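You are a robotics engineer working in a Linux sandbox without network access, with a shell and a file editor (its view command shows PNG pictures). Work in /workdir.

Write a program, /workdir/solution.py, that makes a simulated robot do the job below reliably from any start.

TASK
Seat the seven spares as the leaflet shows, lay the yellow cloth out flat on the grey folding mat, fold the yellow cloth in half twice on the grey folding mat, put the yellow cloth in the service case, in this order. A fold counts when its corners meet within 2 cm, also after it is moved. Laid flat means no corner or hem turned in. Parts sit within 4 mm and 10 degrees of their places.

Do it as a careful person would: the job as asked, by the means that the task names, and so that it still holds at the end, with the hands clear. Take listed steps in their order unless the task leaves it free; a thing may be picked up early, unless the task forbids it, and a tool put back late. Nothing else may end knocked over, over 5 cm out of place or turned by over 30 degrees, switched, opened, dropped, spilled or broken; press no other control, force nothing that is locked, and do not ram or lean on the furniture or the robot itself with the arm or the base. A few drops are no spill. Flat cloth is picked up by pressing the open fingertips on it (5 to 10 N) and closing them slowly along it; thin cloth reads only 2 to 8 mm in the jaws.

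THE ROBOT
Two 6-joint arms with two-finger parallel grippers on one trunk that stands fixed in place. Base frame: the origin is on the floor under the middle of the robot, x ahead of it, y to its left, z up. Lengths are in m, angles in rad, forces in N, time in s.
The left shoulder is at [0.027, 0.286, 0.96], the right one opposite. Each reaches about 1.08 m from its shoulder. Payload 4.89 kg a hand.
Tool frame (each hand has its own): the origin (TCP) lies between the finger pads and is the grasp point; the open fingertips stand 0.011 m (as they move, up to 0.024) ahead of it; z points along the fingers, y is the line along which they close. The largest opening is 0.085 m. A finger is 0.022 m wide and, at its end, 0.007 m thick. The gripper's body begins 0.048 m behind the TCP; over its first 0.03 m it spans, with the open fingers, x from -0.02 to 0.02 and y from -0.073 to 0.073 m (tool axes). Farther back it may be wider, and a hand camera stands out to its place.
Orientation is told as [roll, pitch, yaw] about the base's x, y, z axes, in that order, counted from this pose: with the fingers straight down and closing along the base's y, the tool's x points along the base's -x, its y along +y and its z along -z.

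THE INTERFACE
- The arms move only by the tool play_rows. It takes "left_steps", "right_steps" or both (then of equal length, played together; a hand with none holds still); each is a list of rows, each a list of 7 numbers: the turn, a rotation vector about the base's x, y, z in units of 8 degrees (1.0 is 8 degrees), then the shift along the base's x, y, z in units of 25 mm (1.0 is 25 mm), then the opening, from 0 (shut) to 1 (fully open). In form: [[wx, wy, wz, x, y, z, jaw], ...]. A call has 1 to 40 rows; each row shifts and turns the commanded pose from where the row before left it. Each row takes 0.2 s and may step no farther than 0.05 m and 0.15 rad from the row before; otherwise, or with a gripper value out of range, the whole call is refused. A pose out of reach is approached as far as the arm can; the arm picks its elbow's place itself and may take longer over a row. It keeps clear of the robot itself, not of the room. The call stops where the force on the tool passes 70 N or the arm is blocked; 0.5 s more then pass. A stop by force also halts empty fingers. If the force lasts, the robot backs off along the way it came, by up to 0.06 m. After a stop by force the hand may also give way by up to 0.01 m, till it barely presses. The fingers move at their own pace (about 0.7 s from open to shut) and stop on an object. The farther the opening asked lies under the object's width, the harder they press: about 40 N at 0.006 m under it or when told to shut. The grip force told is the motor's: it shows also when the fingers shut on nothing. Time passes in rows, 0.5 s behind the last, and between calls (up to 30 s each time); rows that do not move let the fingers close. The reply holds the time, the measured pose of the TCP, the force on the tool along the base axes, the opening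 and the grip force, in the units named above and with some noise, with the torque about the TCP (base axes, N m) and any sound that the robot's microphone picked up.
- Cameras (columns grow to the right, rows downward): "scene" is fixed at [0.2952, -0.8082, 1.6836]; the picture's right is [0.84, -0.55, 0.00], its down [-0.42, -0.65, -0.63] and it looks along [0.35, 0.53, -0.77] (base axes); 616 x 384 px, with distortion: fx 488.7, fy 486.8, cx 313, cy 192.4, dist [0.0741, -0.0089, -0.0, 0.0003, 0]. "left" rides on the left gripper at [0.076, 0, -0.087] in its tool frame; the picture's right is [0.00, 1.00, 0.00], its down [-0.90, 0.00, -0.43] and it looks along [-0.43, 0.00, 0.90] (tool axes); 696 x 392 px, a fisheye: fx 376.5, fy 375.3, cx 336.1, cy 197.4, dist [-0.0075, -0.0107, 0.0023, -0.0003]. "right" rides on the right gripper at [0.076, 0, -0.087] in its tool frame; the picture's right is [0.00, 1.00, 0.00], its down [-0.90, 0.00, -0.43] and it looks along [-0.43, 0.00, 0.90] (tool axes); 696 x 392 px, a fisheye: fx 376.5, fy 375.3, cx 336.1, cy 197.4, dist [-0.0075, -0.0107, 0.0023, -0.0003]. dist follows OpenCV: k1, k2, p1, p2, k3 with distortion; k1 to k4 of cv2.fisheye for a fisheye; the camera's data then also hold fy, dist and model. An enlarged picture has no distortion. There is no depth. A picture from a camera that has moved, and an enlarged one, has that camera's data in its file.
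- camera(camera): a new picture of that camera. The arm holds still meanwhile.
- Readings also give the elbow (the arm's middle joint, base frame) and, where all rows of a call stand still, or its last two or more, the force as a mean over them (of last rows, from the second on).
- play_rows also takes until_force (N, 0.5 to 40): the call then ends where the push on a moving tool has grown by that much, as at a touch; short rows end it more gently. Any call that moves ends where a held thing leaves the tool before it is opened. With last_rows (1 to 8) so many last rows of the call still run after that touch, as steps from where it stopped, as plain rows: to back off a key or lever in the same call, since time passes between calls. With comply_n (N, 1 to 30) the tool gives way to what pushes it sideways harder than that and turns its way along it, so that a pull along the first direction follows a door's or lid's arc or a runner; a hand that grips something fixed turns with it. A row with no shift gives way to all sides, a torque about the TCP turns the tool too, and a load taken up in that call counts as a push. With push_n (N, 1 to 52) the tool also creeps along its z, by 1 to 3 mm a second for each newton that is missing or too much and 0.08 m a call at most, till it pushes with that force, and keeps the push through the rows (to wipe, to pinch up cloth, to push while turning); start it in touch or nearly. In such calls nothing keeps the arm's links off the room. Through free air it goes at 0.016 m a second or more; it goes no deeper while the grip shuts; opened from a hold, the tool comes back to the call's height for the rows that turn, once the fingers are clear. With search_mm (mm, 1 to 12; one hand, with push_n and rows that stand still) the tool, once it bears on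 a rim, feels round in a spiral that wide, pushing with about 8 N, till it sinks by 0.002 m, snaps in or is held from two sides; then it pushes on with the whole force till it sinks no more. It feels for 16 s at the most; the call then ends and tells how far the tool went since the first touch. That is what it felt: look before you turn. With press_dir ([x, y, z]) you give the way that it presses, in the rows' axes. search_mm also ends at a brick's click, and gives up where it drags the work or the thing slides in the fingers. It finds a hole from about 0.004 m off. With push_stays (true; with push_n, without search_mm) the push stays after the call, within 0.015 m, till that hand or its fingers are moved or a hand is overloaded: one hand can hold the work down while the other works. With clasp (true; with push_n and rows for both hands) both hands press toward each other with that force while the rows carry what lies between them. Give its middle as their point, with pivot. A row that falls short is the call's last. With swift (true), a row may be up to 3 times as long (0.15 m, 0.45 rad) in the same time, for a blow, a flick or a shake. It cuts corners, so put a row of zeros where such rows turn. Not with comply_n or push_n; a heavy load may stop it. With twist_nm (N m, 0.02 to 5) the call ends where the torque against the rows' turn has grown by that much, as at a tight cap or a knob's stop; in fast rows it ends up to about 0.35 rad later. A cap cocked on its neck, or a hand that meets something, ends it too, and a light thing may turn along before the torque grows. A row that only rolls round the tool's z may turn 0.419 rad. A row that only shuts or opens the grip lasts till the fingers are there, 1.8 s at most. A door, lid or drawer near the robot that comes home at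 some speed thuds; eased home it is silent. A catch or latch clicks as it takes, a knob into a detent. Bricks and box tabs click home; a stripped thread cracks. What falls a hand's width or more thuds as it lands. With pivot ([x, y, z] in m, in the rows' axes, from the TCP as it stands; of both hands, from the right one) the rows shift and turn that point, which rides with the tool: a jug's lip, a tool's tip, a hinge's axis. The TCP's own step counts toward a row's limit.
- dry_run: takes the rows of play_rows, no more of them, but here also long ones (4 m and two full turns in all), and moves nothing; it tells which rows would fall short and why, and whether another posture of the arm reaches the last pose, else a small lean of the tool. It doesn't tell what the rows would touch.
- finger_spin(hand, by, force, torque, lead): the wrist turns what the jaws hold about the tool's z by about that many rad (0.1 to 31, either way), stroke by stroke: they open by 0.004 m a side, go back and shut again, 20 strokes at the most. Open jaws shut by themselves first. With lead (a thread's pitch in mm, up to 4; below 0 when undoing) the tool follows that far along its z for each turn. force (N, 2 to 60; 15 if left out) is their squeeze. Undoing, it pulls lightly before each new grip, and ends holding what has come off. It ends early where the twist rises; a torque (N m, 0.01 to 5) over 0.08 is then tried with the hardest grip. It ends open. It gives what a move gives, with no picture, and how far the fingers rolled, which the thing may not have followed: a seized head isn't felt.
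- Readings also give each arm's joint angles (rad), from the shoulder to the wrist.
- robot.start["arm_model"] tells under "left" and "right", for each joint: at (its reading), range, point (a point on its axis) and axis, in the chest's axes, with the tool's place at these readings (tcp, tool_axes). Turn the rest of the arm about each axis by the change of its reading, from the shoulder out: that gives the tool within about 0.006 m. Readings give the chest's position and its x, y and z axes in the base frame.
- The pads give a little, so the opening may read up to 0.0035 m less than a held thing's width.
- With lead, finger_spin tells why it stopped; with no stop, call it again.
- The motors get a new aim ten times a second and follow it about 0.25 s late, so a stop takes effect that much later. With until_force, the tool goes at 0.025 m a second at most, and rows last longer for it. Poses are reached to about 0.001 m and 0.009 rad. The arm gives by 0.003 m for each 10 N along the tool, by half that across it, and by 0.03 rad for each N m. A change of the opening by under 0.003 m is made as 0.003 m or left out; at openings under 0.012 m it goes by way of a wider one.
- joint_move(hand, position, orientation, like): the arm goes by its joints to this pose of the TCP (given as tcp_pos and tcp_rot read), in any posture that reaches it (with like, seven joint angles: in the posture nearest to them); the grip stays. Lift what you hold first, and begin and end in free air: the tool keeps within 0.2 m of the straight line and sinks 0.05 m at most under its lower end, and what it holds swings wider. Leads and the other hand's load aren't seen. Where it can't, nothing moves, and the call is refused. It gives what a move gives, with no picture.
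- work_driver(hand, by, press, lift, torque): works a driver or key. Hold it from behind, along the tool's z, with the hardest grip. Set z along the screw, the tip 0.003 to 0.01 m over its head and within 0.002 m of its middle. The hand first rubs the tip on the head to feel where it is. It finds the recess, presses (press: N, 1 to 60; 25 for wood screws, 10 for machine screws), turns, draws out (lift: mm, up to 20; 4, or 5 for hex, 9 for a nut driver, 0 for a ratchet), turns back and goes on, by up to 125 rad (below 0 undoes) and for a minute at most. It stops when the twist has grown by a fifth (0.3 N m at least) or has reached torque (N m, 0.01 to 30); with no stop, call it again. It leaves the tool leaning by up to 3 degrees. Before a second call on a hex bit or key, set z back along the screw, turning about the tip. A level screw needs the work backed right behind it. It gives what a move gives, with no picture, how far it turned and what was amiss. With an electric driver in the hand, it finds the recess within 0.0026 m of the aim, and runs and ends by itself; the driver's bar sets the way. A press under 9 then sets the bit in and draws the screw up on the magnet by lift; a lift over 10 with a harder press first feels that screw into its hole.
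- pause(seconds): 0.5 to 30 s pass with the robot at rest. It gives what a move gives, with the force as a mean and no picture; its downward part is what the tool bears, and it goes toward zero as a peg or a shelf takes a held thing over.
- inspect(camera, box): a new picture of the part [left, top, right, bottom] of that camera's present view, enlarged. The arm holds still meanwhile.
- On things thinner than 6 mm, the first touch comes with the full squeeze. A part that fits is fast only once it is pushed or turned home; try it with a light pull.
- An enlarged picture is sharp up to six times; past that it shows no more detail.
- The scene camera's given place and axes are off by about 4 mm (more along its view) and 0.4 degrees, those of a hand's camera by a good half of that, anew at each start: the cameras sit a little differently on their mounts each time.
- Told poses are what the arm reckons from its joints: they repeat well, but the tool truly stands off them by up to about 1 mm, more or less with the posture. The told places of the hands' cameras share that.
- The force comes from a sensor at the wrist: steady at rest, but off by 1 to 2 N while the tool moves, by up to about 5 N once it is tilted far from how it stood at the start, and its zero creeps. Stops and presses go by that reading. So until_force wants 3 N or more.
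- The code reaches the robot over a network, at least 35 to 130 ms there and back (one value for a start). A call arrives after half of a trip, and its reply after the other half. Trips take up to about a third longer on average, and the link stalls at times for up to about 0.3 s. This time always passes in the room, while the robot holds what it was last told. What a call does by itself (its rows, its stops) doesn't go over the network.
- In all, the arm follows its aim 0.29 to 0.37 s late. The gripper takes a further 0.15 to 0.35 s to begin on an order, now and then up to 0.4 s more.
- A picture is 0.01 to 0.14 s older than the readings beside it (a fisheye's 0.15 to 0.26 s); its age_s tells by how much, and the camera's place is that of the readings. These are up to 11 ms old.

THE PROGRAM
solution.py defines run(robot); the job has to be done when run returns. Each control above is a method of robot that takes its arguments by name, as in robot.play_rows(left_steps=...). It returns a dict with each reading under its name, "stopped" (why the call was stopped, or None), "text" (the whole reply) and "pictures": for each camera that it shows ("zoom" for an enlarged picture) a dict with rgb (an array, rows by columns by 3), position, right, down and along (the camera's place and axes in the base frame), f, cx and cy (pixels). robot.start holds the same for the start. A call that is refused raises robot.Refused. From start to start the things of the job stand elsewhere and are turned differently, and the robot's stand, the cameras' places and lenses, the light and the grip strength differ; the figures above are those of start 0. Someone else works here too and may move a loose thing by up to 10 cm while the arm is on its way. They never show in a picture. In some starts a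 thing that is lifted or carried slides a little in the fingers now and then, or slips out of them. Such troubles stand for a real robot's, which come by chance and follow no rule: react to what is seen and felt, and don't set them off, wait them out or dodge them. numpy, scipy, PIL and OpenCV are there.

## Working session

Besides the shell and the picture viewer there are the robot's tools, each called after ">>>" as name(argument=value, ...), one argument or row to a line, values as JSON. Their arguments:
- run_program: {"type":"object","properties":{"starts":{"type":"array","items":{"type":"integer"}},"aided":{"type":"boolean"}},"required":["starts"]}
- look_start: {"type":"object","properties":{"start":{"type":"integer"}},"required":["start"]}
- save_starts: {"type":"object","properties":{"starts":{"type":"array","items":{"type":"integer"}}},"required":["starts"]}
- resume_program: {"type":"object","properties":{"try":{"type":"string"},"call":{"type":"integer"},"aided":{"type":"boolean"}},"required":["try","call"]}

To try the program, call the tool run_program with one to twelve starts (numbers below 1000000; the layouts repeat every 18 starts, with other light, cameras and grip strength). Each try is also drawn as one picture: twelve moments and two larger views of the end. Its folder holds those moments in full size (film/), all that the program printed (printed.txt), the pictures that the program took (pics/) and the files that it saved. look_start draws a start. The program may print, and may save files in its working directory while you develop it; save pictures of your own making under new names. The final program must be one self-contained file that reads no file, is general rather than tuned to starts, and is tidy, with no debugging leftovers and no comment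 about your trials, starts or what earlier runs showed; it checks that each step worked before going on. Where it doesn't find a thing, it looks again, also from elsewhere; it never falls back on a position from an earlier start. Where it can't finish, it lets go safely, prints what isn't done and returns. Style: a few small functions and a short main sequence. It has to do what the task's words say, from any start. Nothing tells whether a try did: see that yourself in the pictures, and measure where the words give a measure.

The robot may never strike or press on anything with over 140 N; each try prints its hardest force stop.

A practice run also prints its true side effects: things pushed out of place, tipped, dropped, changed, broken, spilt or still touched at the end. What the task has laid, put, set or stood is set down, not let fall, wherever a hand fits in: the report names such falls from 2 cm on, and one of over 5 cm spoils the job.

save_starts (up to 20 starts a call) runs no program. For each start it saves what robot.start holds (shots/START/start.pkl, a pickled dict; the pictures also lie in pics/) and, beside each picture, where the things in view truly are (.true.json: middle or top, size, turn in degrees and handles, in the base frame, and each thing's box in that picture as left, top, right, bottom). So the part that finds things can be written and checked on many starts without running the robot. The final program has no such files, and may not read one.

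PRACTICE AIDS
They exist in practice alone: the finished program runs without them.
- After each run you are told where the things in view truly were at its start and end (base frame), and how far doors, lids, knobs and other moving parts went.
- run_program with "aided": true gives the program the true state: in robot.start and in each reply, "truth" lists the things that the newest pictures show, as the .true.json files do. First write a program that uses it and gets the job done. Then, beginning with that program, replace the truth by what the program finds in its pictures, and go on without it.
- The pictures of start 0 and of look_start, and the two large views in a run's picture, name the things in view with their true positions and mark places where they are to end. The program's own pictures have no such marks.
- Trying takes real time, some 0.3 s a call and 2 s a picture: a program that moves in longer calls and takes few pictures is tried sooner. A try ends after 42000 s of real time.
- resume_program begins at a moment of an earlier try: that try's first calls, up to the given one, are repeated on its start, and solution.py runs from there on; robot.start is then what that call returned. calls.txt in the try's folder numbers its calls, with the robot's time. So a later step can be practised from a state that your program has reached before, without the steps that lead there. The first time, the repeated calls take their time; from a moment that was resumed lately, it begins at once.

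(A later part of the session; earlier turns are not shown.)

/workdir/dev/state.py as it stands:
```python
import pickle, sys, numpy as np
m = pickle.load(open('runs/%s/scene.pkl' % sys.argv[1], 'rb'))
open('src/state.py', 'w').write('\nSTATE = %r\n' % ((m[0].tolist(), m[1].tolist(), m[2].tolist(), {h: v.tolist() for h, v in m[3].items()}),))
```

```bash
cd /workdir; ls; wc -l src/*.py; cat build.sh b.sh; cat src/a_base.py src/b_see.py
```

```text
b.sh
build.sh
dev
pics
runs
shots
solution.py
src
start0
  197 src/a_base.py
  135 src/b_see.py
  459 src/c_spares.py
  140 src/d_see.py
  233 src/e_flat.py
   34 src/f_fold.py
   17 src/m_cal.py
   14 src/m_drop.py
   13 src/m_flat.py
   14 src/m_spares.py
   31 src/m_x1.py
   28 src/m_x2.py
   22 src/m_x3.py
   30 src/m_x4.py
   26 src/m_x5.py
   33 src/m_y1.py
   49 src/m_y2.py
   25 src/m_y3.py
   20 src/m_y4.py
   22 src/m_y5.py
    2 src/state.py
   54 src/x_dev.py
   47 src/x_prim.py
 1645 total
#!/bin/bash
# usage: build.sh files...   (dev build);  FINAL=1 build.sh files...
cd /workdir/src
if [ -n "$FINAL" ]; then cat "$@" | grep -v '#D$' > ../solution.py; else cat "$@" > ../solution.py; fi
cd ..; python3 -c "import ast;ast.parse(open('solution.py').read())" && wc -l solution.py
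#!/bin/bash
./build.sh a_base.py b_see.py c_spares.py d_see.py e_flat.py $( [ -f src/f_fold.py ] && echo f_fold.py ) x_dev.py state.py "$@"
"""Pack the service case: seat the seven spares, then flatten the cloth, fold it twice and stow it."""
from collections import namedtuple
from itertools import chain, permutations
from types import SimpleNamespace

import cv2
import numpy as np
from scipy.ndimage import gaussian_filter1d, maximum_filter1d
from scipy.optimize import least_squares
from scipy.spatial.transform import Rotation
import pickle, time  #D
T0 = time.time()  #D
np.set_printoptions(precision=4, suppress=True, linewidth=200)  #D
def log(*a):  #D
    with open('log.txt', 'a') as f: print(*a, file=f)  #D

HANDS = ('left', 'right')
ARM_ROOT = {'left': np.array([0.06, 0.42, 0.96]), 'right': np.array([0.06, -0.42, 0.96])}
OPEN = 0.085
TABLE = 0.74


class Unfinished(Exception):
    """A step of the job could not be done."""


# ---------------------------------------------------------------- geometry

def wrap(angle, period=360):
    return (angle + period / 2) % period - period / 2


def heading(v):
    return np.degrees(np.arctan2(v[1], v[0]))


def along(degrees):
    return np.array([np.cos(np.radians(degrees)), np.sin(np.radians(degrees))])


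def norm(v):
    return np.linalg.norm(v, axis=-1)


def unit(v):
    return np.asarray(v, float) / (norm(v) + 1e-12)


def turned(points, degrees):
    c, s = along(degrees)
    return np.asarray(points, float) @ np.array([[c, s], [-s, c]])


def placed(points, pose):
    """Points given in the frame of a thing at pose (x, y, turn), in the base frame."""
    return pose[:2] + turned(points, pose[2])


def local(points, pose):
    """The reverse of placed."""
    return turned(np.asarray(points)[..., :2] - pose[:2], -pose[2])


def axes(yaw, pitch=0, roll=0):
    """Tool axes; pitch swings the fingers forward and roll to the left, as seen at that yaw."""
    return Rotation.from_euler('xyz', [roll, -pitch, yaw], degrees=True).as_matrix() @ np.diag([-1, 1, -1])


def tip_ahead(opening):
    return np.interp(opening, [0, 0.02, 0.04, 0.06, OPEN], [0.0245, 0.024, 0.022, 0.0185, 0.011])


def reaches(hand, point, yaw, pitch=0, roll=0):
    """Whether the upper arm and forearm can span the way to the wrist in this pose."""
    fingers = axes(yaw, pitch, roll)[:, 2]
    wrist = point - 0.2421 * fingers - ARM_ROOT[hand]
    offset = np.degrees(np.arcsin(min(1, 0.134 / norm(wrist[:2]))))
    ahead = np.r_[along(heading(wrist) + (offset if hand == 'left' else -offset)), 0]
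    link = unit(np.cross(fingers, [-ahead[1], ahead[0], 0]))
    span = wrist - 0.1 * link * np.sign(link @ ahead)
    return np.hypot(span @ ahead, span[2]) < 0.797


def lean(hand, point, yaw, level=False):
    """The least (pitch, roll) that brings a point within reach; level keeps both fingertips equally high."""
    way = along(heading(point - ARM_ROOT[hand]) - yaw)
    if level:
        way = np.array([np.sign(way[0]), 0])
    return way * next((tilt for tilt in range(50) if reaches(hand, point, yaw, *way * tilt)), 50)


# ---------------------------------------------------------------- the robot

class Arms:
    """Moves and looks. A goal holds any of: p (place), by (shift), yaw, tilt (pitch, roll), w (opening)."""

    def __init__(self, robot):
        self.robot, self.reading = robot, robot.start
        if 'left_tcp_pos' not in self.reading: self.reading = robot.pause(seconds=0.5)  #D
        self.jaw = {hand: OPEN for hand in HANDS}
        self.jaw = {h: min(OPEN, self.width(h)) if self.width(h) > 0.012 else 0. for h in HANDS}  #D
        self.lens = {hand: robot.camera(camera=hand)['pictures'][hand] for hand in HANDS}
        self.mount = {hand: np.zeros(6) for hand in HANDS}
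        self.n = 2; self.truth = None  #D

    def pos(self, hand):
        return np.array(self.reading[hand + '_tcp_pos'])

    def angles(self, hand):
        roll, pitch, yaw = np.degrees(self.reading[hand + '_tcp_rot'])
        middle = -35 if hand == 'left' else 35
        return np.array([middle + wrap(yaw - middle), -pitch, roll])

    def width(self, hand):
        return self.reading[hand + '_width']

    def say(s, tag, *hs):  #D
        for h in hs: log('%3d %4.0fs(%4.0f) %-8s %-5s p=%s a=%s w=%.4f F=%s g=%.0f' % (s.n, s.reading['clock'], time.time() - T0, tag, h, s.pos(h), s.angles(h).round(), s.width(h), np.array(s.reading[h + '_ft_force']), s.reading[h + '_finger_force']))  #D
    def thing(s, name):  #D
        return [t for t in s.truth or [] if name in t['name']]  #D
    def rows(self, legs, step):
        """Rows for the legs, each a dict of goals by hand, and where they end."""
        now = {hand: np.r_[self.pos(hand), self.angles(hand), self.jaw[hand]]
               for hand in HANDS if any(hand in leg for leg in legs)}
        rows = {hand: [] for hand in now}
        for leg in legs:
            then = {}
            for hand, old in now.items():
                goal = leg.get(hand, {})
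                point = goal.get('p', old[:3]) + np.array(goal.get('by', (0, 0, 0)))
                yaw = goal.get('yaw', old[3])
                tilt = goal.get('tilt', lean(hand, point, yaw) if 'p' in goal else old[4:6])
                then[hand] = np.r_[point, yaw, tilt, goal.get('w', old[6])]
            count = leg.get('n') or int(max(max(norm((then[h] - now[h])[:3]) / leg.get('step', step),
                                                norm((then[h] - now[h])[3:6]) / 7.5) for h in now)) + 1
            for hand in now:
                path = np.linspace(now[hand], then[hand], count + 1)
                for a, b in zip(path, path[1:]):
                    turn = Rotation.from_matrix(axes(*b[3:6]) @ axes(*a[3:6]).T).as_rotvec(degrees=True)
                    opening = b[6] if 'n' in leg else then[hand][6]
                    rows[hand].append(np.r_[turn / 8, (b - a)[:3] / 0.025, np.clip(opening / OPEN, 0, 1)].tolist())
            now = then
        return rows, now

    def move(self, *legs, step=0.045, **options):
        """Play the legs; tells whether every hand got to its goal."""
        rows, end = self.rows(legs, step)
        for first in range(0, len(next(iter(rows.values()))), 40):
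            steps = {hand + '_steps': rows[hand][first:first + 40] for hand in rows}
            self.reading = self.robot.play_rows(**steps, **options)
            self.n += 1  #D
            if self.reading['stopped']:
                if 'as much as was asked' not in self.reading['stopped']: log('  STOPPED', self.n, self.reading['stopped'])  #D
                break
        self.jaw.update({hand: end[hand][6] for hand in end})
        for h in end:  #D
            if norm(end[h][:3] - self.pos(h)) > 0.008 and not options: log('  SHORT', self.n, h, end[h], self.pos(h), self.angles(h), [l for l in self.reading['text'].split('\n') if not l.startswith(('left_', 'right_', 'chest', 'clock'))])  #D
        if 'sound' in self.reading['text'] or 'hear' in self.reading['text']: log('  SOUND', self.n, [l for l in self.reading['text'].split('\n') if 'sound' in l or 'hear' in l])  #D
        return not self.reading['stopped'] and all(norm(end[hand][:3] - self.pos(hand)) < 0.006 for hand in end)

    def go(self, hand, *goals, **options):
        return self.move(*[{hand: goal} for goal in goals], **options)

    def park(self, hand):
        """Lift a hand and draw it back to its own side."""
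        here = self.pos(hand)
        self.go(hand, dict(p=[*here[:2], max(here[2], TABLE + 0.2)]),
                dict(p=[0.38, 0.58 if hand == 'left' else -0.58, TABLE + 0.42], yaw=0))

    def look(self, hand, at=None, radius=None):
        """A still picture from a hand: its whole view, or enlarged round a point."""
        self.reading = self.robot.pause(seconds=0.5)
        if at is None:
            reply = self.robot.camera(camera=hand)
            self.n += 2; self.truth = reply.get('truth')  #D
            return trued(reply['pictures'][hand], self.mount[hand])
        frame = axes(*self.angles(hand))
        right, down, ahead = np.array([[0, 1, 0], [-0.9, 0, -0.43], [-0.43, 0, 0.9]]) @ frame.T
        view = dict(self.lens[hand], position=self.pos(hand) + frame @ [0.076, 0, -0.087],
                    right=right, down=down, along=ahead)
        rim = project(view, [np.add(at, [*radius * along(a), 0]) for a in range(0, 360, 30)])
        low = np.clip(rim.min(0), 0, [636, 332])
        high = np.clip(rim.max(0), low + 60, [696, 392])
        reply = self.robot.inspect(camera=hand, box=[int(v) for v in (*low, *high)])
        self.n += 2; self.truth = reply.get('truth')  #D
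        return trued(reply['pictures']['zoom'], self.mount[hand])

    def view(self, hand, at, radius, height, yaw=0, pitch=0, back=0.03):
        """Bring a hand as nearly over a point as it reaches, height above the table, and look at the point."""
        point = np.r_[at[:2] - along(yaw) * (back + height * np.tan(np.radians(pitch))), TABLE + height]
        while not reaches(hand, point, yaw, *lean(hand, point, yaw).clip(-10, 10) + [pitch, 0]):
            point[:2] -= 0.005 * unit(point[:2] - ARM_ROOT[hand][:2])
        tilt = (pitch, 0) if reaches(hand, point, yaw, pitch) else lean(hand, point, yaw).clip(-10, 10) + [pitch, 0]
        here = self.pos(hand)
        rise = [dict(p=[*here[:2], min(point[2], TABLE + 0.16)])] if here[2] < min(point[2], TABLE + 0.14) - 0.005 else []
        self.go(hand, *rise, dict(p=point, yaw=yaw, tilt=tilt))
        return self.look(hand, at, radius)


# ---------------------------------------------------------------- pictures

def trued(pic, mount):
    """The picture with its camera's place and axes corrected by mount (a turn and a shift)."""
    frame = np.array([pic['right'], pic['down'], pic['along']]).T
    right, down, ahead = (frame @ Rotation.from_rotvec(mount[:3]).as_matrix()).T
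    return dict(pic, right=right, down=down, along=ahead, position=pic['position'] + frame @ mount[3:])


def project(pic, points):
    frame = np.array([pic['right'], pic['down'], pic['along']]).T
    x, y, z = np.moveaxis((np.asarray(points, float) - pic['position']) @ frame, -1, 0)
    if pic.get('model') == 'fisheye':
        r = np.hypot(x, y) + 1e-12
        angle = np.arctan2(r, z)
        scale = angle * np.polyval([*pic['dist'][::-1], 1], angle ** 2) / r
    else:
        scale = 1 / np.maximum(z, 1e-6)
    return np.stack([pic['cx'] + pic['f'] * x * scale, pic['cy'] + pic.get('fy', pic['f']) * y * scale], -1)


def unproject(pic, pixel, z):
    """Where the ray through a pixel of an enlarged picture meets height z."""
    ray = (pixel - [pic['cx'], pic['cy']]) / pic['f'] @ np.array([pic['right'], pic['down']]) + pic['along']
    return pic['position'] + ray * (z - pic['position'][2]) / ray[2]


def sample(pic, places, z):
    """The colours at a grid of places (x, y) at height z, NaN where unseen."""
    u, v = np.moveaxis(project(pic, np.dstack([places, np.full(places.shape[:2], z)])), -1, 0).astype(np.float32)
    return cv2.remap(pic['rgb'].astype(np.float32), u, v, cv2.INTER_LINEAR, borderValue=(np.nan,) * 3)


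def grid(mid, half, px):
    """Places px apart round mid: rows along x, columns along y."""
    n = round(half / px)
    return mid[:2] + np.dstack(np.mgrid[-n:n + 1, -n:n + 1]) * px


def blur(image, sigma):
    return cv2.GaussianBlur(image, (0, 0), sigma)


def paint(image, colour):
    """How surely each pixel has a colour, from 0 to 1."""
    red, green, blue = np.moveaxis(np.log(image + 12), -1, 0)
    a, b = red - green, blue - green
    grey = (0.2 - abs(a), 0.2 - abs(b), (a + b) / 2 + 0.13)
    margins = {'green': (-0.05 - a, -0.04 - b, a + 0.7), 'red': (a - 1.1,), 'blue': (-0.5 - a, b - 0.05),
               'orange': (a - 0.08, 1 - a, -0.35 - b), 'brown': (a - 0.05, -0.25 - b),
               'amber': (a - 0.05, 0.6 - a, -0.85 - b), 'yellow': (a + 0.02, 0.45 - a, -0.6 - b),
               'pale': (0.18 - abs(a), b + 0.45, green - 5), 'grey': grey, 'dark': (*grey, 5.2 - green),
               'white': ((green - 5.22) / 6, 0.25 - abs(a)), 'black': ((4.5 - np.maximum(red, green)) / 18,)}[colour]
    return np.nan_to_num(np.clip(0.5 + 12 * np.min(margins, 0), 0, 1))


def edges(image):
    """Edge directions as complex numbers of twice their angle, about 1 long on a clear edge."""
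    dx, dy = np.nan_to_num(np.gradient(np.atleast_3d(blur(np.log(image + 25), 1)), axis=(0, 1)))
    field = ((dx + 1j * dy) ** 2).sum(-1)
    return field / (2.5 * blur(abs(field), 3) + 0.002)


def foam_only(image):
    """One channel in which the foam's top stands out from both the dark walls and the orange floors of its pockets."""
    shade = image[..., 2:] - 0.55 * image[..., :1]
    return 100 * np.clip(shade / np.median(np.r_[shade[shade > 8], 25]), 0.4, 1.3)


def circle(radius, x=0, y=0):
    """Outlines are given in mm and kept as rows of (x, y, normal) in m."""
    out = along(np.arange(0, 360, 7.5)).T
    return np.c_[([x, y] + radius * out) / 1000, out]


def stroke(a, b):
    dx, dy = unit(np.subtract(b, a))
    count = int(np.clip(norm(np.subtract(b, a)) / 2.5, 2, 14))
    return np.c_[np.linspace(a, b, count + 2)[1:-1] / 1000, np.tile([dy, -dx], (count, 1))]


def box(dx, dy, x=0, y=0):
    corners = np.array([[dx, dy], [-dx, dy], [-dx, -dy], [dx, -dy]]) + [x, y]
    return np.vstack([stroke(a, b) for a, b in zip(corners, np.roll(corners, -1, 0))])


def match(pics, marks, mid, reach, px, turns=(0,), floor=TABLE):
    """Scores for every turn and place near mid. A mark is (mm above floor, outline, 'edge', 'rim' or colour, weight)."""
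    pad = int(max(norm(shape[:, :2]).max() for _, shape, _, _ in marks) / px) + 2
    half = round(reach / px)
    size = 2 * half + 1
    score, seen = np.zeros((len(turns), size, size), np.float32), np.zeros((size, size))
    for pic in pics:
        maps = {z: sample(pic, grid(mid, (half + pad) * px, px), floor + z / 1000) for z in {mark[0] for mark in marks}}
        fields = {}
        for z, shape, cue, weight in marks:
            if (z, cue) not in fields:
                image = foam_only(maps[z]) if cue == 'rim' else maps[z]
                fields[z, cue] = edges(image) if cue in ('edge', 'rim') else paint(image, cue)
            field = fields[z, cue]
            for k, turn in enumerate(turns):
                cells = np.rint(turned(shape[:, :2], turn) / px).astype(int) + pad
                ways = (turned(shape[:, 2:], turn) @ [1, -1j]) ** 2 if np.iscomplexobj(field) else np.ones(len(shape))
                for (i, j), way in zip(cells, (ways * weight / len(shape)).tolist()):
                    score[k] += (field[i:i + size, j:j + size] * way).real
        seen += ~np.isnan(maps[z][pad:-pad, pad:-pad, 0])
    return score / np.maximum(seen, min(2, len(pics))) / sum(max(mark[3], 0) for mark in marks)


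def locate(pics, marks, mid, reach, px, turns=(0,), floor=TABLE):
    """The best score near mid and its pose (x, y, turn)."""
    score = match(pics, marks, mid, reach, px, turns, floor)
    k, i, j = np.unravel_index(score.argmax(), score.shape)
    return score.max(), np.r_[mid[:2] + (np.array([i, j]) - round(reach / px)) * px, turns[k]]


def calibrate(pics, landmarks, pose, px):
    """How a camera truly sits on its hand, from a thing's landmarks (mark, place on it) in several views."""
    sightings = []
    for pic in pics:
        for mark, spot in landmarks:
            score, at = locate([pic], [mark], placed(spot, pose), 50 * px, px, (pose[2],))
            z = TABLE + mark[0] / 1000
            if score > 0.3:
                sightings.append((pic, project(pic, [*at[:2], z]), z, spot))

    def misses(x):
        seen = [unproject(trued(pic, x[:6]), pixel, z)[:2] - placed(spot, x[6:]) for pic, pixel, z, spot in sightings]
        return np.r_[np.ravel(seen) / 0.0003, x[:3] / 0.004, x[3:6] / 0.0025]

    fit = least_squares(misses, np.r_[np.zeros(6), pose], loss='soft_l1', x_scale='jac')
    log('   calib', len(sightings), np.degrees(fit.x[:3]), fit.x[3:6] * 1000, fit.x[6:], np.median(abs(fit.fun)) * 0.3)  #D
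    return fit.x[:6], fit.x[6:]
```

```bash
cd /workdir; cat src/c_spares.py
```

```text
# ---------------------------------------------------------------- finding the mat, the case and the spares

# Per spare, in m: radius, height, width between the pads, height of the fingertips over its foot.
SPARES = {'filter': (0.012, 0.049, 0.024, 0.027), 'grease': (0.020, 0.045, 0.040, 0.024),
          'oil': (0.015, 0.085, 0.030, 0.030), 'shock': (0.010, 0.061, 0.016, 0.034),
          'relay': (0.019, 0.044, 0.028, 0.024), 'cup': (0.015, 0.043, 0.014, 0.026)}
# Its bands from foot to top, in mm: from, to, radius, colour.
BANDS = {'filter': [(0, 8, 12, 'black'), (8, 41, 11.5, 'amber'), (41, 49, 12, 'black')],
         'grease': [(0, 34, 19.7, 'white'), (34, 45, 20, 'black')],
         'oil': [(0, 20, 15, 'white'), (20, 46, 15, 'red'), (46, 55, 13, 'white'), (61, 70, 8.4, 'red')],
         'shock': [(0, 28, 8, 'black'), (33, 45, 8, 'black'), (55, 61, 6, 'white')],
         'relay': [(0, 7, 14, 'black'), (7, 44, 13.5, 'orange')],
         'cup': [(0, 26, 13.5, 'blue'), (26, 38, 8.3, 'brown')]}
LOOKS = {
    ('filter', 'upright'): [(45, circle(12), 'edge', 2), (49, circle(7), 'dark', 1), (25, circle(9), 'green', -1),
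                            (49, circle(17), 'dark', -0.4), (49, circle(4), 'pale', -1)],
    ('grease', 'upright'): [(40, circle(20), 'edge', 1.5), (45, circle(16), 'grey', 1), (45, circle(4), 'pale', 0.5),
                            (20, circle(16), 'green', -1), (45, circle(16), 'pale', -0.7)],
    ('oil', 'upright'): [(48, circle(15), 'edge', 1), (67, circle(8.4), 'edge', 1), (70, circle(6), 'red', 1),
                         (53, circle(12.5), 'pale', 0.6), (20, circle(11), 'green', -1)],
    ('shock', 'upright'): [(58, circle(6), 'edge', 2), (61, circle(3.5), 'pale', 1), (61, circle(9), 'pale', -0.7),
                           (20, circle(5), 'green', -1), (20, circle(6), 'brown', -1), (20, circle(6), 'blue', -1)],
    ('relay', 'upright'): [(43, box(13.4, 13.4), 'edge', 2), (44, box(10, 10), 'orange', 1),
                           (22, circle(10), 'green', -1), (30, circle(28), 'orange', -0.4)],
    ('cup', 'upright'): [(19, circle(14), 'edge', 1), (43, circle(4.3), 'edge', 0.5), (19, circle(12), 'blue', 1.2),
                         (37, circle(5), 'blue', -0.6), (37, circle(5), 'green', -1)],
    ('grease', 'inverted'): [(42, circle(19.7), 'edge', 2), (45, circle(15), 'pale', 1), (45, circle(5), 'dark', -1)],
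    ('relay', 'inverted'): [(42, box(14, 14), 'edge', 2), (44, box(10, 10), 'dark', 1), (44, box(18, 18), 'dark', -1)]}


def lying_looks(name):
    """Marks of a spare on its side, about its middle, with its top toward +x."""
    axis, middle = max(band[2] for band in BANDS[name]), SPARES[name][1] * 500
    marks = []
    for a, b, r, colour in BANDS[name]:
        a, b, top = a - middle, b - middle, axis + 0.95 * r
        sides = [np.vstack([stroke((a, y), (b, y)) for y in (-out, out)]) for out in (r, r + 5)]
        ends = np.vstack([stroke((x, -0.6 * r), (x, 0.6 * r)) for x in (a, b)])
        marks += [(top if name == 'relay' else axis, sides[0], 'edge', (b - a) / 25), (top, ends, 'edge', 0.7),
                  (top, box(0.35 * (b - a), 0.55 * r, (a + b) / 2), colour, 1), (axis, sides[1], colour, -0.4)]
    return marks


LOOKS.update({(name, 'lying'): lying_looks(name) for name in SPARES})
LOOKS['cup', 'lying'][0] = (14, stroke((-19, -14), (-19, 14)), 'blue', 1)
LOOKS['cup', 'lying'] += [(14, box(17, 18, -8), 'blue', -1)]
LOOKS['grease', 'lying'] += [(38, box(3, 14, 17), 'white', -1), (38, box(14, 12, -6), 'white', 1)]
# The leaflet's order, with each pocket's place on the case (mm) and its outline.
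POCKETS = [('filter', (122.5, -62), circle(13.4)), ('grease', (119.5, 0), circle(21.4)),
           ('oil', (122.5, 62), circle(16.4)), ('shock', (64.5, -24), circle(9.4)),
           ('relay', (64.5, 23), box(15.4, 15.4)), ('cup', (66.5, -69), circle(16.4)), ('cup', (66.5, 69), circle(16.4))]
FOAM = [(19, shape + np.r_[spot, 0, 0] / 1000, 'rim', 1) for _, spot, shape in POCKETS]
CASE = [(22, box(152, 96), 'edge', 2), (10, box(70, 70, -59), 'orange', 1),
        (19, stroke((94, -80), (94, 80)), 'dark', 1), (0, box(175, 119), 'orange', -1)]
MAT = [(2, box(178, 178), 'edge', 1), (2, box(165, 165), 'grey', 1), (2, box(165, 165), 'green', -0.5),
       (0, box(190, 190), 'green', 0.5)]
LEAFLET = [(0, stroke((0, -210), (0, 210)), 'edge', 1), (10, stroke((4, -205), (4, 205)), 'pale', 1),
           (0, stroke((-12, -200), (-12, 200)), 'pale', -0.7), (0, stroke((-12, -200), (-12, 200)), 'green', 0.5),
           *[(10, stroke((4, y - 8), (4, y + 8)), 'pale', 0.2 if abs(y) < 210 else -0.3) for y in (-220, -200, 200, 220)]]
MAT_TOP, CASE_FLOOR, FOAM_TOP = TABLE + 0.002, TABLE + 0.004, TABLE + 0.019
Spare = namedtuple('Spare', 'name pose state floor sure', defaults=('upright', TABLE, True))


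def search(arms, hand, marks, name, near=None):
    """Find a large thing from high up, from elsewhere if the first view does not show it."""
    side = 1 if hand == 'left' else -1
    for x, y in (0.42, 0.25), (0.6, 0.2), (0.5, 0.45), (0.55, 0.02):
        arms.go(hand, dict(p=[x, side * y, TABLE + 0.46], yaw=0))
        mid, reach = (np.array([x + 0.2, side * y]), 0.45) if near is None else (near, 0.2)
        score, pose = locate([arms.look(hand)], marks, mid, reach, 0.003, range(-30, 31, 3))
        log('   search', name, score, pose)  #D
        if score > 0.6:
            return pose
    raise Unfinished(f'the {name} was not found')


def find_mat(arms):
    """Find the mat and calibrate the left camera on its corners."""
    mat = search(arms, 'left', MAT, 'folding mat')
    pics = [arms.view('left', np.r_[mat[:2], MAT_TOP], 0.27, height, yaw, back=0.06)
            for height, yaw in ((0.36, 0), (0.36, 90), (0.22, 90), (0.22, -90), (0.36, -90))]
    _, mat = locate(pics, MAT[:1], mat, 0.015, 0.001, mat[2] + np.arange(-3, 3.1, 0.5))
    corners = [((2, np.vstack([stroke((-15 * a, 0), (-70 * a, 0)), stroke((0, -15 * b), (0, -70 * b))]), 'edge', 1),
                0.1775 * np.array([a, b])) for a in (1, -1) for b in (1, -1)]
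    arms.mount['left'], mat = calibrate(pics, corners, mat, 0.0004)
    log('   mat', mat, [t['top'] for t in arms.thing('mat')])  #D
    return mat


def pocket(k, case):
    return np.r_[placed(np.divide(POCKETS[k][1], 1000), case), case[2]]


def foam_view(arms, case, height=0.17, yaw=0):
    return arms.view('right', np.r_[placed([0.094, 0], case), FOAM_TOP], 0.12, height, yaw, back=0)


def sight_case(pic, case, filled=0):
    """The case's pose from its rim and empty pockets, or None if they are not about where they were."""
    marks = FOAM[filled:] + [(24, box(152, 96), 'edge', 1)]
    score, rough = locate([pic], marks, case, 0.03, 0.0008, case[2] + np.arange(-6, 6.1, 1))
    _, pose = locate([pic], marks, rough, 0.003, 0.00025, rough[2] + np.arange(-1.2, 1.3, 0.2))
    log('   case', round(score, 2), pose)  #D
    return pose if score > 0.4 else None


def find_case(arms, filled=0, case=None):
    """The case's pose; it is searched for if it is not where it last stood."""
    for yaw in 0, -90, 90, 0:
        rough = search(arms, 'right', CASE, 'service case') if case is None else case
        case = sight_case(foam_view(arms, rough, yaw=yaw), rough, filled)
        if case is not None:
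            return case
    raise Unfinished('the pockets of the case were not found')


def calibrate_on_case(arms, case):
    pics = [foam_view(arms, case, height, yaw) for height, yaw in ((0.14, 0), (0.14, -90), (0.28, -90), (0.28, 90), (0.14, 90))]
    landmarks = [((19, shape, 'rim', 1), np.divide(spot, 1000)) for _, spot, shape in POCKETS]
    arms.mount['right'], case = calibrate(pics, landmarks, case, 0.0002)
    return case


def floor_at(places, scene):
    """The height of what a spare would lie on."""
    x, y = np.moveaxis(local(places, scene.case), -1, 0)
    in_case, on_mat = (abs(x) < 0.152) & (abs(y) < 0.096), abs(local(places, scene.mat)).max(-1) < 0.178
    return np.select([in_case & (x > 0.035), in_case, on_mat], [FOAM_TOP, CASE_FLOOR, MAT_TOP], TABLE)


def off_limits(places, scene):
    """Where no loose spare can be: the leaflet, which has pictures of them, and the pockets already filled."""
    x, y = np.moveaxis(local(places, scene.leaflet), -1, 0)
    filled = [norm(places - pocket(k, scene.case)[:2]) < 0.012 for k in range(scene.filled)]
    return np.any([(x > -0.008) & (abs(y) < 0.228 + np.clip(x, 0, 0.06)), *filled], 0)


def turns_of(name, state, step):
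    return np.arange(0, 360 if state == 'lying' else 90 if name == 'relay' else 1, step)


def spot_spares(arms, scene, mid, names, fallen=False):
    """Likely places of the named spares, best first, from three views round mid; fallen also seeks toppled ones."""
    pics = [arms.view('right', np.r_[mid + [dx, dy], TABLE], 0.27, 0.38, yaw, 5)
            for dx, dy, yaw in ((0.04, 0.05, 55), (-0.04, 0, 0), (0.04, -0.02, -55))]
    pickle.dump((pics, mid, scene.case, names, arms.truth), open('fs_%03d.pkl' % arms.n, 'wb'))  #D
    half, px = (0.27, 0.0015) if fallen else (0.36, 0.0012)
    places = grid(mid, half, px)
    floors = floor_at(places, scene)
    on_table = match(pics, [(0, circle(30), 'green', 1)], mid, half, px)[0] > 0.3
    free = (on_table | fallen & (floors > TABLE)) & ~off_limits(places, scene)
    scores = {name: np.max([match(pics, marks, mid, half, px, turns_of(*kind, 15), floor).max(0) * (abs(floors - floor) < 0.01)
                            for kind, marks in LOOKS.items() if kind[0] == name and (fallen or kind[1] == 'upright')
                            for floor in (TABLE, FOAM_TOP)[:1 + fallen]], 0) for name in set(names)}
    found, names = [], list(names)
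    while names:
        name = max(names, key=lambda name: (scores[name] * free).max())
        best = np.unravel_index((scores[name] * free).argmax(), free.shape)
        log('   spare', name, scores[name][best].round(2), places[best])  #D
        if (scores[name] * free)[best] > (0.3 if fallen else 0.4):
            found.append(Spare(name, np.r_[places[best], 0]))
            free &= norm(places - places[best]) > 0.025
        names.remove(name)
    return found


def filter_heading(pics, pose, floor):
    """Where a lying filter's top points: only at its foot a groove dims the end of the yellow paper."""
    strip = placed(np.dstack(np.meshgrid(np.arange(-0.021, 0.021, 0.0001), np.linspace(-0.003, 0.003, 20))), pose)
    vote = 0
    for pic in pics:
        yellow = np.nan_to_num(sample(pic, strip, floor + 0.0235).mean(0) @ [1, 0, -1])
        paper = yellow[yellow >= 0.3 * np.median(yellow)]
        vote += paper[-10:-2].mean() / paper[-30:-15].mean() - paper[2:10].mean() / paper[15:30].mean()
    log('   filter vote', vote)  #D
    return pose[2] + 180 * (vote < 0)


def examine(arms, scene, name, at):
    """The named spare near a point, exactly, from two close views; None if it is not there."""
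    for _ in range(2):
        pics = [arms.view('right', np.r_[at[:2], TABLE + 0.03], 0.075, 0.17, yaw, back=0) for yaw in (-50, 50)]
        under = float(floor_at(at[:2], scene))
        fits = [(*locate(pics, marks, at, 0.03, 0.001, turns_of(*kind, 10), floor), kind, floor) for kind, marks in LOOKS.items()
                for floor in {under, min(under, CASE_FLOOR) if kind[1] == 'upright' else under}]
        score, pose, kind, floor = max(fits, key=lambda fit: fit[0] + 0.12 * (fit[2][0] == name))
        log('   examine', arms.n, name, pose, floor, ['%s %s %.2f' % (*f[2], f[0]) for f in sorted(fits, key=lambda f: -f[0])[:3]], [((t['centre'][:2] - pose[:2]) * 1000, t['tilt']) for t in arms.thing(name) if norm(t['centre'][:2] - pose[:2]) < 0.04])  #D
        if kind[0] != name or score < 0.4 or off_limits(pose[:2], scene):
            return None
        if norm(pose[:2] - at[:2]) < 0.015 and floor_at(pose[:2], scene) == under:
            break
        at = pose
    turns = pose[2] + np.arange(-7.5, 7.6, 1.5) if len(turns_of(*kind, 10)) > 1 else (0,)
    _, pose = locate(pics, LOOKS[kind], pose, 0.002, 0.00025, turns, floor)
    if kind[1] != 'upright': pickle.dump((pics, name, kind, pose, floor, arms.truth), open('ex_%03d.pkl' % arms.n, 'wb'))  #D
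    if kind == ('filter', 'lying'):
        pose[2] = filter_heading(pics, pose, floor)
    return Spare(name, pose, kind[1], floor, score > 0.55 or floor == TABLE)


def tries_at(at, failures):
    return sum(norm(at[:2] - failure[:2]) < 0.008 for failure in failures)


def find_spare(arms, scene, name, guesses, failures):
    """A spare at a guessed place or wherever it has got to, but not where three attempts have failed."""
    areas = [guess[:2] for guess in guesses[:1]]
    areas += list(placed([[0.03, -0.23], [0.03, 0.1], [0.03, -0.5], [0.28, -0.3], [0.03, 0.4]], scene.case))
    wider = (spare.pose for mid in areas for spare in spot_spares(arms, scene, mid, [name] * 4, fallen=True))
    for at in chain(guesses, wider):
        spare = tries_at(at, failures) < 3 and examine(arms, scene, name, at)
        if spare and tries_at(spare.pose, failures) < 3:
            return spare
    raise Unfinished(f'the {name} was not found')


# ---------------------------------------------------------------- seating the spares

DROP = []  #D
def grip_height(name, floor):
    return floor + SPARES[name][3] + tip_ahead(SPARES[name][2])


def obstacles(scene):
    """Points (x, y, z) on the case's walls, the leaflet and the other spares."""
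    walls = [np.linspace((x, -0.094), (x, 0.094), 40) for x in (-0.15, 0.035, 0.15)]
    walls += [np.linspace((-0.15, y), (0.15, y), 60) for y in (-0.094, 0.094)]
    points = [(*at, TABLE + 0.024) for at in placed(np.vstack(walls), scene.case)]
    points += [(*placed([0.36 * z, y], scene.leaflet), TABLE + z) for z in (0.03, 0.08, 0.14) for y in np.linspace(-0.22, 0.22, 45)]
    seated = [Spare(POCKETS[k][0], pocket(k, scene.case), floor=CASE_FLOOR) for k in range(scene.filled)]
    for name, pose, _, floor, _ in scene.loose + seated:
        radius, height = SPARES[name][:2]
        for r, z in (radius, min(height, 0.024 if name == 'cup' else 0.058)), (0.008, height):
            points += [(*pose[:2] + r * along(a), floor + z) for a in range(0, 360, 20)]
    return np.array(points)


def clearance(at, yaw, opening, tips, scene):
    """The least room round the open hand with its fingertips at height tips, up to 2 cm."""
    points = obstacles(scene)
    points = points[points[:, 2] > tips]
    x, y = abs(local(points, np.r_[at[:2], yaw])).T
    up = points[:, 2] - tips
    out = np.minimum(0.073, opening / 2 + np.interp(up, [0, 0.02, 0.04, 0.06], [0.008, 0.011, 0.026, 0.05]))
    return np.maximum(x - np.interp(up, [0.025, 0.04], [0.012, 0.02]), y - out).min(initial=0.02)


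def best_yaw(spare, gap, scene):
    """The hand's yaw with the most room round a standing spare."""
    _, _, width, tips = SPARES[spare.name]
    yaws = wrap(spare.pose[2], 90) + np.array([-90, 0, 90]) if spare.name == 'relay' else np.arange(-90, 91, 10)
    return max(yaws[abs(yaws) < 105],
               key=lambda yaw: clearance(spare.pose, yaw, width + gap, spare.floor + tips - 0.003, scene) - 2e-5 * abs(yaw))


def holds(arms, name):
    return abs(arms.width('right') - SPARES[name][2]) < 0.0045


def let_go(arms, gap=0.01):
    arms.go('right', dict(w=min(OPEN, arms.width('right') + gap)))
    arms.go('right', dict(by=[0, 0, 0.09]), step=0.02)


def lower(arms, at, z, **goal):
    """Lower the right hand until it feels something; gives how far over z that is."""
    arms.go('right', dict(p=[*at, z - 0.011], **goal), step=0.002, until_force=4)
    return arms.pos('right')[2] - z


def pick(arms, spare, scene):
    """Grip a standing spare, checking on the way down that it is still there; tells whether it is in the hand."""
    name, pose, _, floor, _ = spare
    _, height, width, _ = SPARES[name]
    arms.go('right', dict(p=[*pose[:2], TABLE + 0.15], yaw=best_yaw(spare, 0.018, scene), w=width + 0.018),
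            dict(p=[*pose[:2], floor + min(height, 0.055) + 0.03]), step=0.03)
    pic = arms.look('right', np.r_[pose[:2], floor + 0.04], 0.04)
    still_there, _ = locate([pic], LOOKS[name, 'upright'], pose, 0.004, 0.0004, (pose[2],), floor)
    log('   still %.2f' % still_there)  #D
    if still_there > 0.15 and arms.go('right', dict(p=[*pose[:2], grip_height(name, floor)]), step=0.005, until_force=5):
        arms.go('right', dict(w=width - 0.012))
        arms.say('grip', 'right')  #D
        if holds(arms, name):
            return True
    let_go(arms)
    return False


def carry(arms, to, yaw, scene, radius, below):
    """Carry a spare that ends below under the hand over a point, as low as may be; tells whether it is still held."""
    start, points, width = arms.pos('right')[:2], obstacles(scene), arms.width('right')

    def needed(via):
        path = np.vstack([np.linspace(start, via, 40), np.linspace(via, to, 40)])
        gap = norm(points[:, None, :2] - path).min(1)
        return max([TABLE + 0.024 + below, *points[gap < radius + 0.006, 2] + below,
                    *points[gap < width / 2 + 0.03, 2] + tip_ahead(width)]) + 0.012

    via = min([(start + to) / 2 + r * along(a) for r in (0, 0.04, 0.08) for a in range(90, 271, 45)], key=needed)
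    z = needed(via)
    log('   carry foot %.3f' % (z - below - TABLE), via - (start + to) / 2)  #D
    for goal in dict(p=[*start, z]), dict(p=[*via, z], yaw=yaw), dict(p=[*to, z]):
        if not arms.go('right', goal, step=0.022) and arms.reading['stopped'] or arms.width('right') < arms.jaw['right'] + 0.004:
            arms.say('LOST', 'right')  #D
            return False
        if DROP and scene.filled not in DROP and np.random.default_rng(arms.n + int(start[0] * 1e5)).random() < (0.3 if goal['p'][0] == start[0] else 1):  #D
            DROP.append(scene.filled); arms.go('right', dict(by=[*(to - via) * 0.6 * (arms.n % 3 > 0) * ('yaw' in goal), 0.005], tilt=(25, 10))); arms.go('right', dict(w=0.07)); arms.go('right', dict(by=[0, 0, 0.03], tilt=(0, 0))); return False  #D
    return True


def load(arms):
    """The force and torque on the right hand, at rest."""
    readings = [arms.robot.pause(seconds=0.5) for _ in range(2)]
    arms.n += 2  #D
    return np.mean([[r['right_mean force'], r['right_wrist_torque']] for r in readings], 0)


def insert(arms, name, at):
    """Lower the held spare into its pocket. Where it lands on the rim, the wrist's torque tells on which side."""
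    z = grip_height(name, CASE_FLOOR)
    spots = at + np.array([r * along(a) for r, n in ((0, 1), (0.0017, 6), (0.0034, 12)) for a in np.arange(n) * 360 / n])
    odds = -norm(spots - at) / 0.002
    for _ in range(5):
        spot = spots[odds.argmax()]
        arms.go('right', dict(p=[*spot, z + 0.024]), step=0.015)
        free = load(arms)
        high = lower(arms, spot, z)
        arms.say('down %.1f' % (high * 1000), 'right')  #D
        if high > 0.003 and holds(arms, name):
            arms.move({'right': {}, 'n': 6}, push_n=7, push_stays=True)
            force, torque = load(arms) - free
            contact = (np.array([-torque[1], torque[0]]) - (z - CASE_FLOOR) * force[:2]) / max(force[2], 5)
            arms.say('push %.1f' % ((arms.pos('right')[2] - z) * 1000), 'right'); log('     lever', contact * 1000)  #D
            if name == 'filter' or norm(contact) < 0.004:
                arms.move({'right': {}, 'n': 6}, push_n=25)
                arms.say('firm %.1f' % ((arms.pos('right')[2] - z) * 1000), 'right')  #D
            odds -= 10 * (norm(spots - spot) < 0.001) + (spots - spot) @ contact / (norm(spots - spot) + 0.001) / 0.005
        if not holds(arms, name) or arms.pos('right')[2] - z < 0.0095:
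            return holds(arms, name)
    return False


def press_home(arms, name, at):
    """Press a spare to the floor of its pocket with the shut fingers; tells whether its top ends at the right height."""
    z = CASE_FLOOR + SPARES[name][1] + tip_ahead(0)
    arms.go('right', dict(p=[*at, z + 0.035], w=0), dict(p=[*at, z + 0.016]), step=0.015)
    high = lower(arms, at, z)
    for force in 20, 35, 50:
        arms.say('top %.1f' % (high * 1000), 'right')  #D
        if high > 0.0015:
            arms.move({'right': {}, 'n': 8}, push_n=force)
            arms.go('right', dict(p=[*at, z + high + 0.003]))
            high = lower(arms, at, z)
        else: break  #D
    arms.go('right', dict(by=[0, 0, 0.06]), step=0.02)
    return -0.008 < high < 0.003


def seat(arms, spare, scene):
    """Bring a standing spare into the next pocket; tells whether it sits. If it will not go in, it is put back."""
    name, target = spare.name, pocket(scene.filled, scene.case)
    if norm(spare.pose[:2] - target[:2]) < 0.003 and spare.floor == CASE_FLOOR:
        return press_home(arms, name, target[:2])
    if not pick(arms, spare, scene):
        return False
    home_yaw, yaw = arms.angles('right')[0], best_yaw(Spare(name, target, floor=CASE_FLOOR), 0.01, scene)
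    size = SPARES[name][0], grip_height(name, 0)
    inserted = carry(arms, target[:2], yaw, scene, *size) and insert(arms, name, target[:2])
    if not inserted and holds(arms, name) and carry(arms, spare.pose[:2], home_yaw, scene, *size):
        lower(arms, spare.pose[:2], grip_height(name, spare.floor))
    let_go(arms)
    return inserted and press_home(arms, name, target[:2])


def fetch(arms, spare, scene, bench, tries):
    """Lay a fallen spare along the bench, a free spot of the mat; tells whether the grip found it."""
    name, pose, state, floor, _ = spare
    height, across = SPARES[name][1], max(band[2] for band in BANDS[name]) / 500
    tips = floor + (0.003 if state == 'lying' else height - 0.018)
    grips = [(placed([x * height, 0], pose), 0, across + 0.014) for x in (0, -0.2, 0.2, -0.45, 0.45)]
    if height < 0.07:
        length = height if state == 'lying' else across
        grips[3:3] = [(placed([0, y], pose), 90, length + 0.014) for y in (0, -0.008, 0.008)]
    grips.sort(key=lambda grip: -min(0.002, clearance(grip[0], pose[2] + grip[1], grip[2], tips + 0.003, scene)))
    at, turn, opening = grips[2 * tries]
    arms.go('right', dict(p=[*at, TABLE + 0.15], yaw=wrap(pose[2] + turn + 25, 180) - 25, w=opening), dict(p=[*at, tips + 0.06]))
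    arms.go('right', dict(p=[*at, tips + tip_ahead(opening - 0.02)]), step=0.004, until_force=5)
    z = arms.pos('right')[2] - floor
    arms.go('right', dict(w=0))
    arms.say('fetch', 'right')  #D
    gripped = arms.width('right') > 0.006
    if gripped and carry(arms, bench[:2], bench[2] + turn, scene, height / 2 + norm(at - pose[:2]), z):
        arms.go('right', dict(p=[*bench[:2], MAT_TOP + z + 0.02]), step=0.02)
        lower(arms, bench[:2], MAT_TOP + z)
    let_go(arms, 0.016)
    return gripped


def roll_over(arms, spare, yaw):
    """Turn a spare on the bench by a quarter turn: an inverted one onto its side, a lying one onto its foot."""
    name, pose, state, _, _ = spare
    radius, height, _, _ = SPARES[name]
    if state == 'lying':
        yaw, ahead, before, after = 35 + wrap(pose[2] - 35), 0.034 - height / 2, max(0.026, radius + 0.008), 0.034
    else:
        ahead, before, after = 0.012, 0.036, radius + 0.012
    at = placed([ahead, 0], np.r_[pose[:2], yaw])
    arms.go('right', dict(p=[*at, TABLE + 0.12], yaw=yaw, w=2 * radius + 0.02), dict(tilt=(-50, 0)),
            dict(p=[*at, MAT_TOP + before + 0.04], tilt=(-50, 0)))
    arms.go('right', dict(p=[*at, MAT_TOP + before], tilt=(-50, 0)), step=0.004, until_force=5)
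    arms.go('right', dict(w=0))
    arms.say('roll', 'right')  #D
    arms.go('right', dict(by=[0, 0, 0.025]), dict(p=[*at, MAT_TOP + after + 0.018], tilt=(40, 0)), step=0.015)
    lower(arms, at, MAT_TOP + after, tilt=(40, 0))
    arms.say('rolled', 'right')  #D
    let_go(arms, 0.03)
    arms.go('right', dict(p=[*at, TABLE + 0.15]))


def seat_next(arms, scene):
    """Seat the leaflet's next spare; if it has fallen over, it is first stood up on the mat."""
    names = [name for name, _, _ in POCKETS[scene.filled:]]
    bench = placed([-0.07, -0.055], scene.mat)
    bench = np.r_[bench, heading(bench - ARM_ROOT['right'][:2]) - 95]
    guesses, failures, stale = [], [], all(other.name != names[0] for other in scene.loose)
    for attempt in range(18):
        if stale:
            scene.loose, stale = spot_spares(arms, scene, placed([0.03, -0.23], scene.case), names), False
        spare = find_spare(arms, scene, names[0], guesses + [other.pose for other in scene.loose if other.name == names[0]], failures)
        scene.loose = [other for other in scene.loose if norm(other.pose[:2] - spare.pose[:2]) > 0.02]
        period = 180 if spare.state == 'lying' else 90 if spare.name == 'relay' else 1
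        if spare.state == 'upright':
            sits = seat(arms, spare, scene)
            log('SEAT', scene.filled, spare.name, attempt, sits)  #D
            guesses, stale, scene.filled = [arms.pos('right')], True, scene.filled + sits
            scene.case = find_case(arms, scene.filled, scene.case)
            if sits:
                return
            failures += [spare.pose] * (1 if spare.sure else 2)
            continue
        if norm(spare.pose[:2] - bench[:2]) < 0.04 and abs(wrap(spare.pose[2] - bench[2], period)) < 11:
            roll_over(arms, spare, bench[2])
        elif not fetch(arms, spare, scene, bench, tries_at(spare.pose, failures)):
            failures += [spare.pose] * (1 if spare.sure else 2)
        guesses = [arms.pos('right')]
    raise Unfinished(f'the {names[0]} could not be seated')


def survey(arms):
    """Find the mat, the leaflet and the case, and calibrate both hand cameras on them."""
    arms.move({hand: dict(by=[0, 0, TABLE + 0.46 - arms.pos(hand)[2]]) for hand in HANDS})
    arms.park('right')
    mat = find_mat(arms)
    arms.park('left')
    case = calibrate_on_case(arms, find_case(arms))
    leaflet = search(arms, 'right', LEAFLET, 'leaflet', placed([0.36, 0.03], case))
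    return SimpleNamespace(mat=mat, leaflet=leaflet, case=case, loose=[], filled=0)
```

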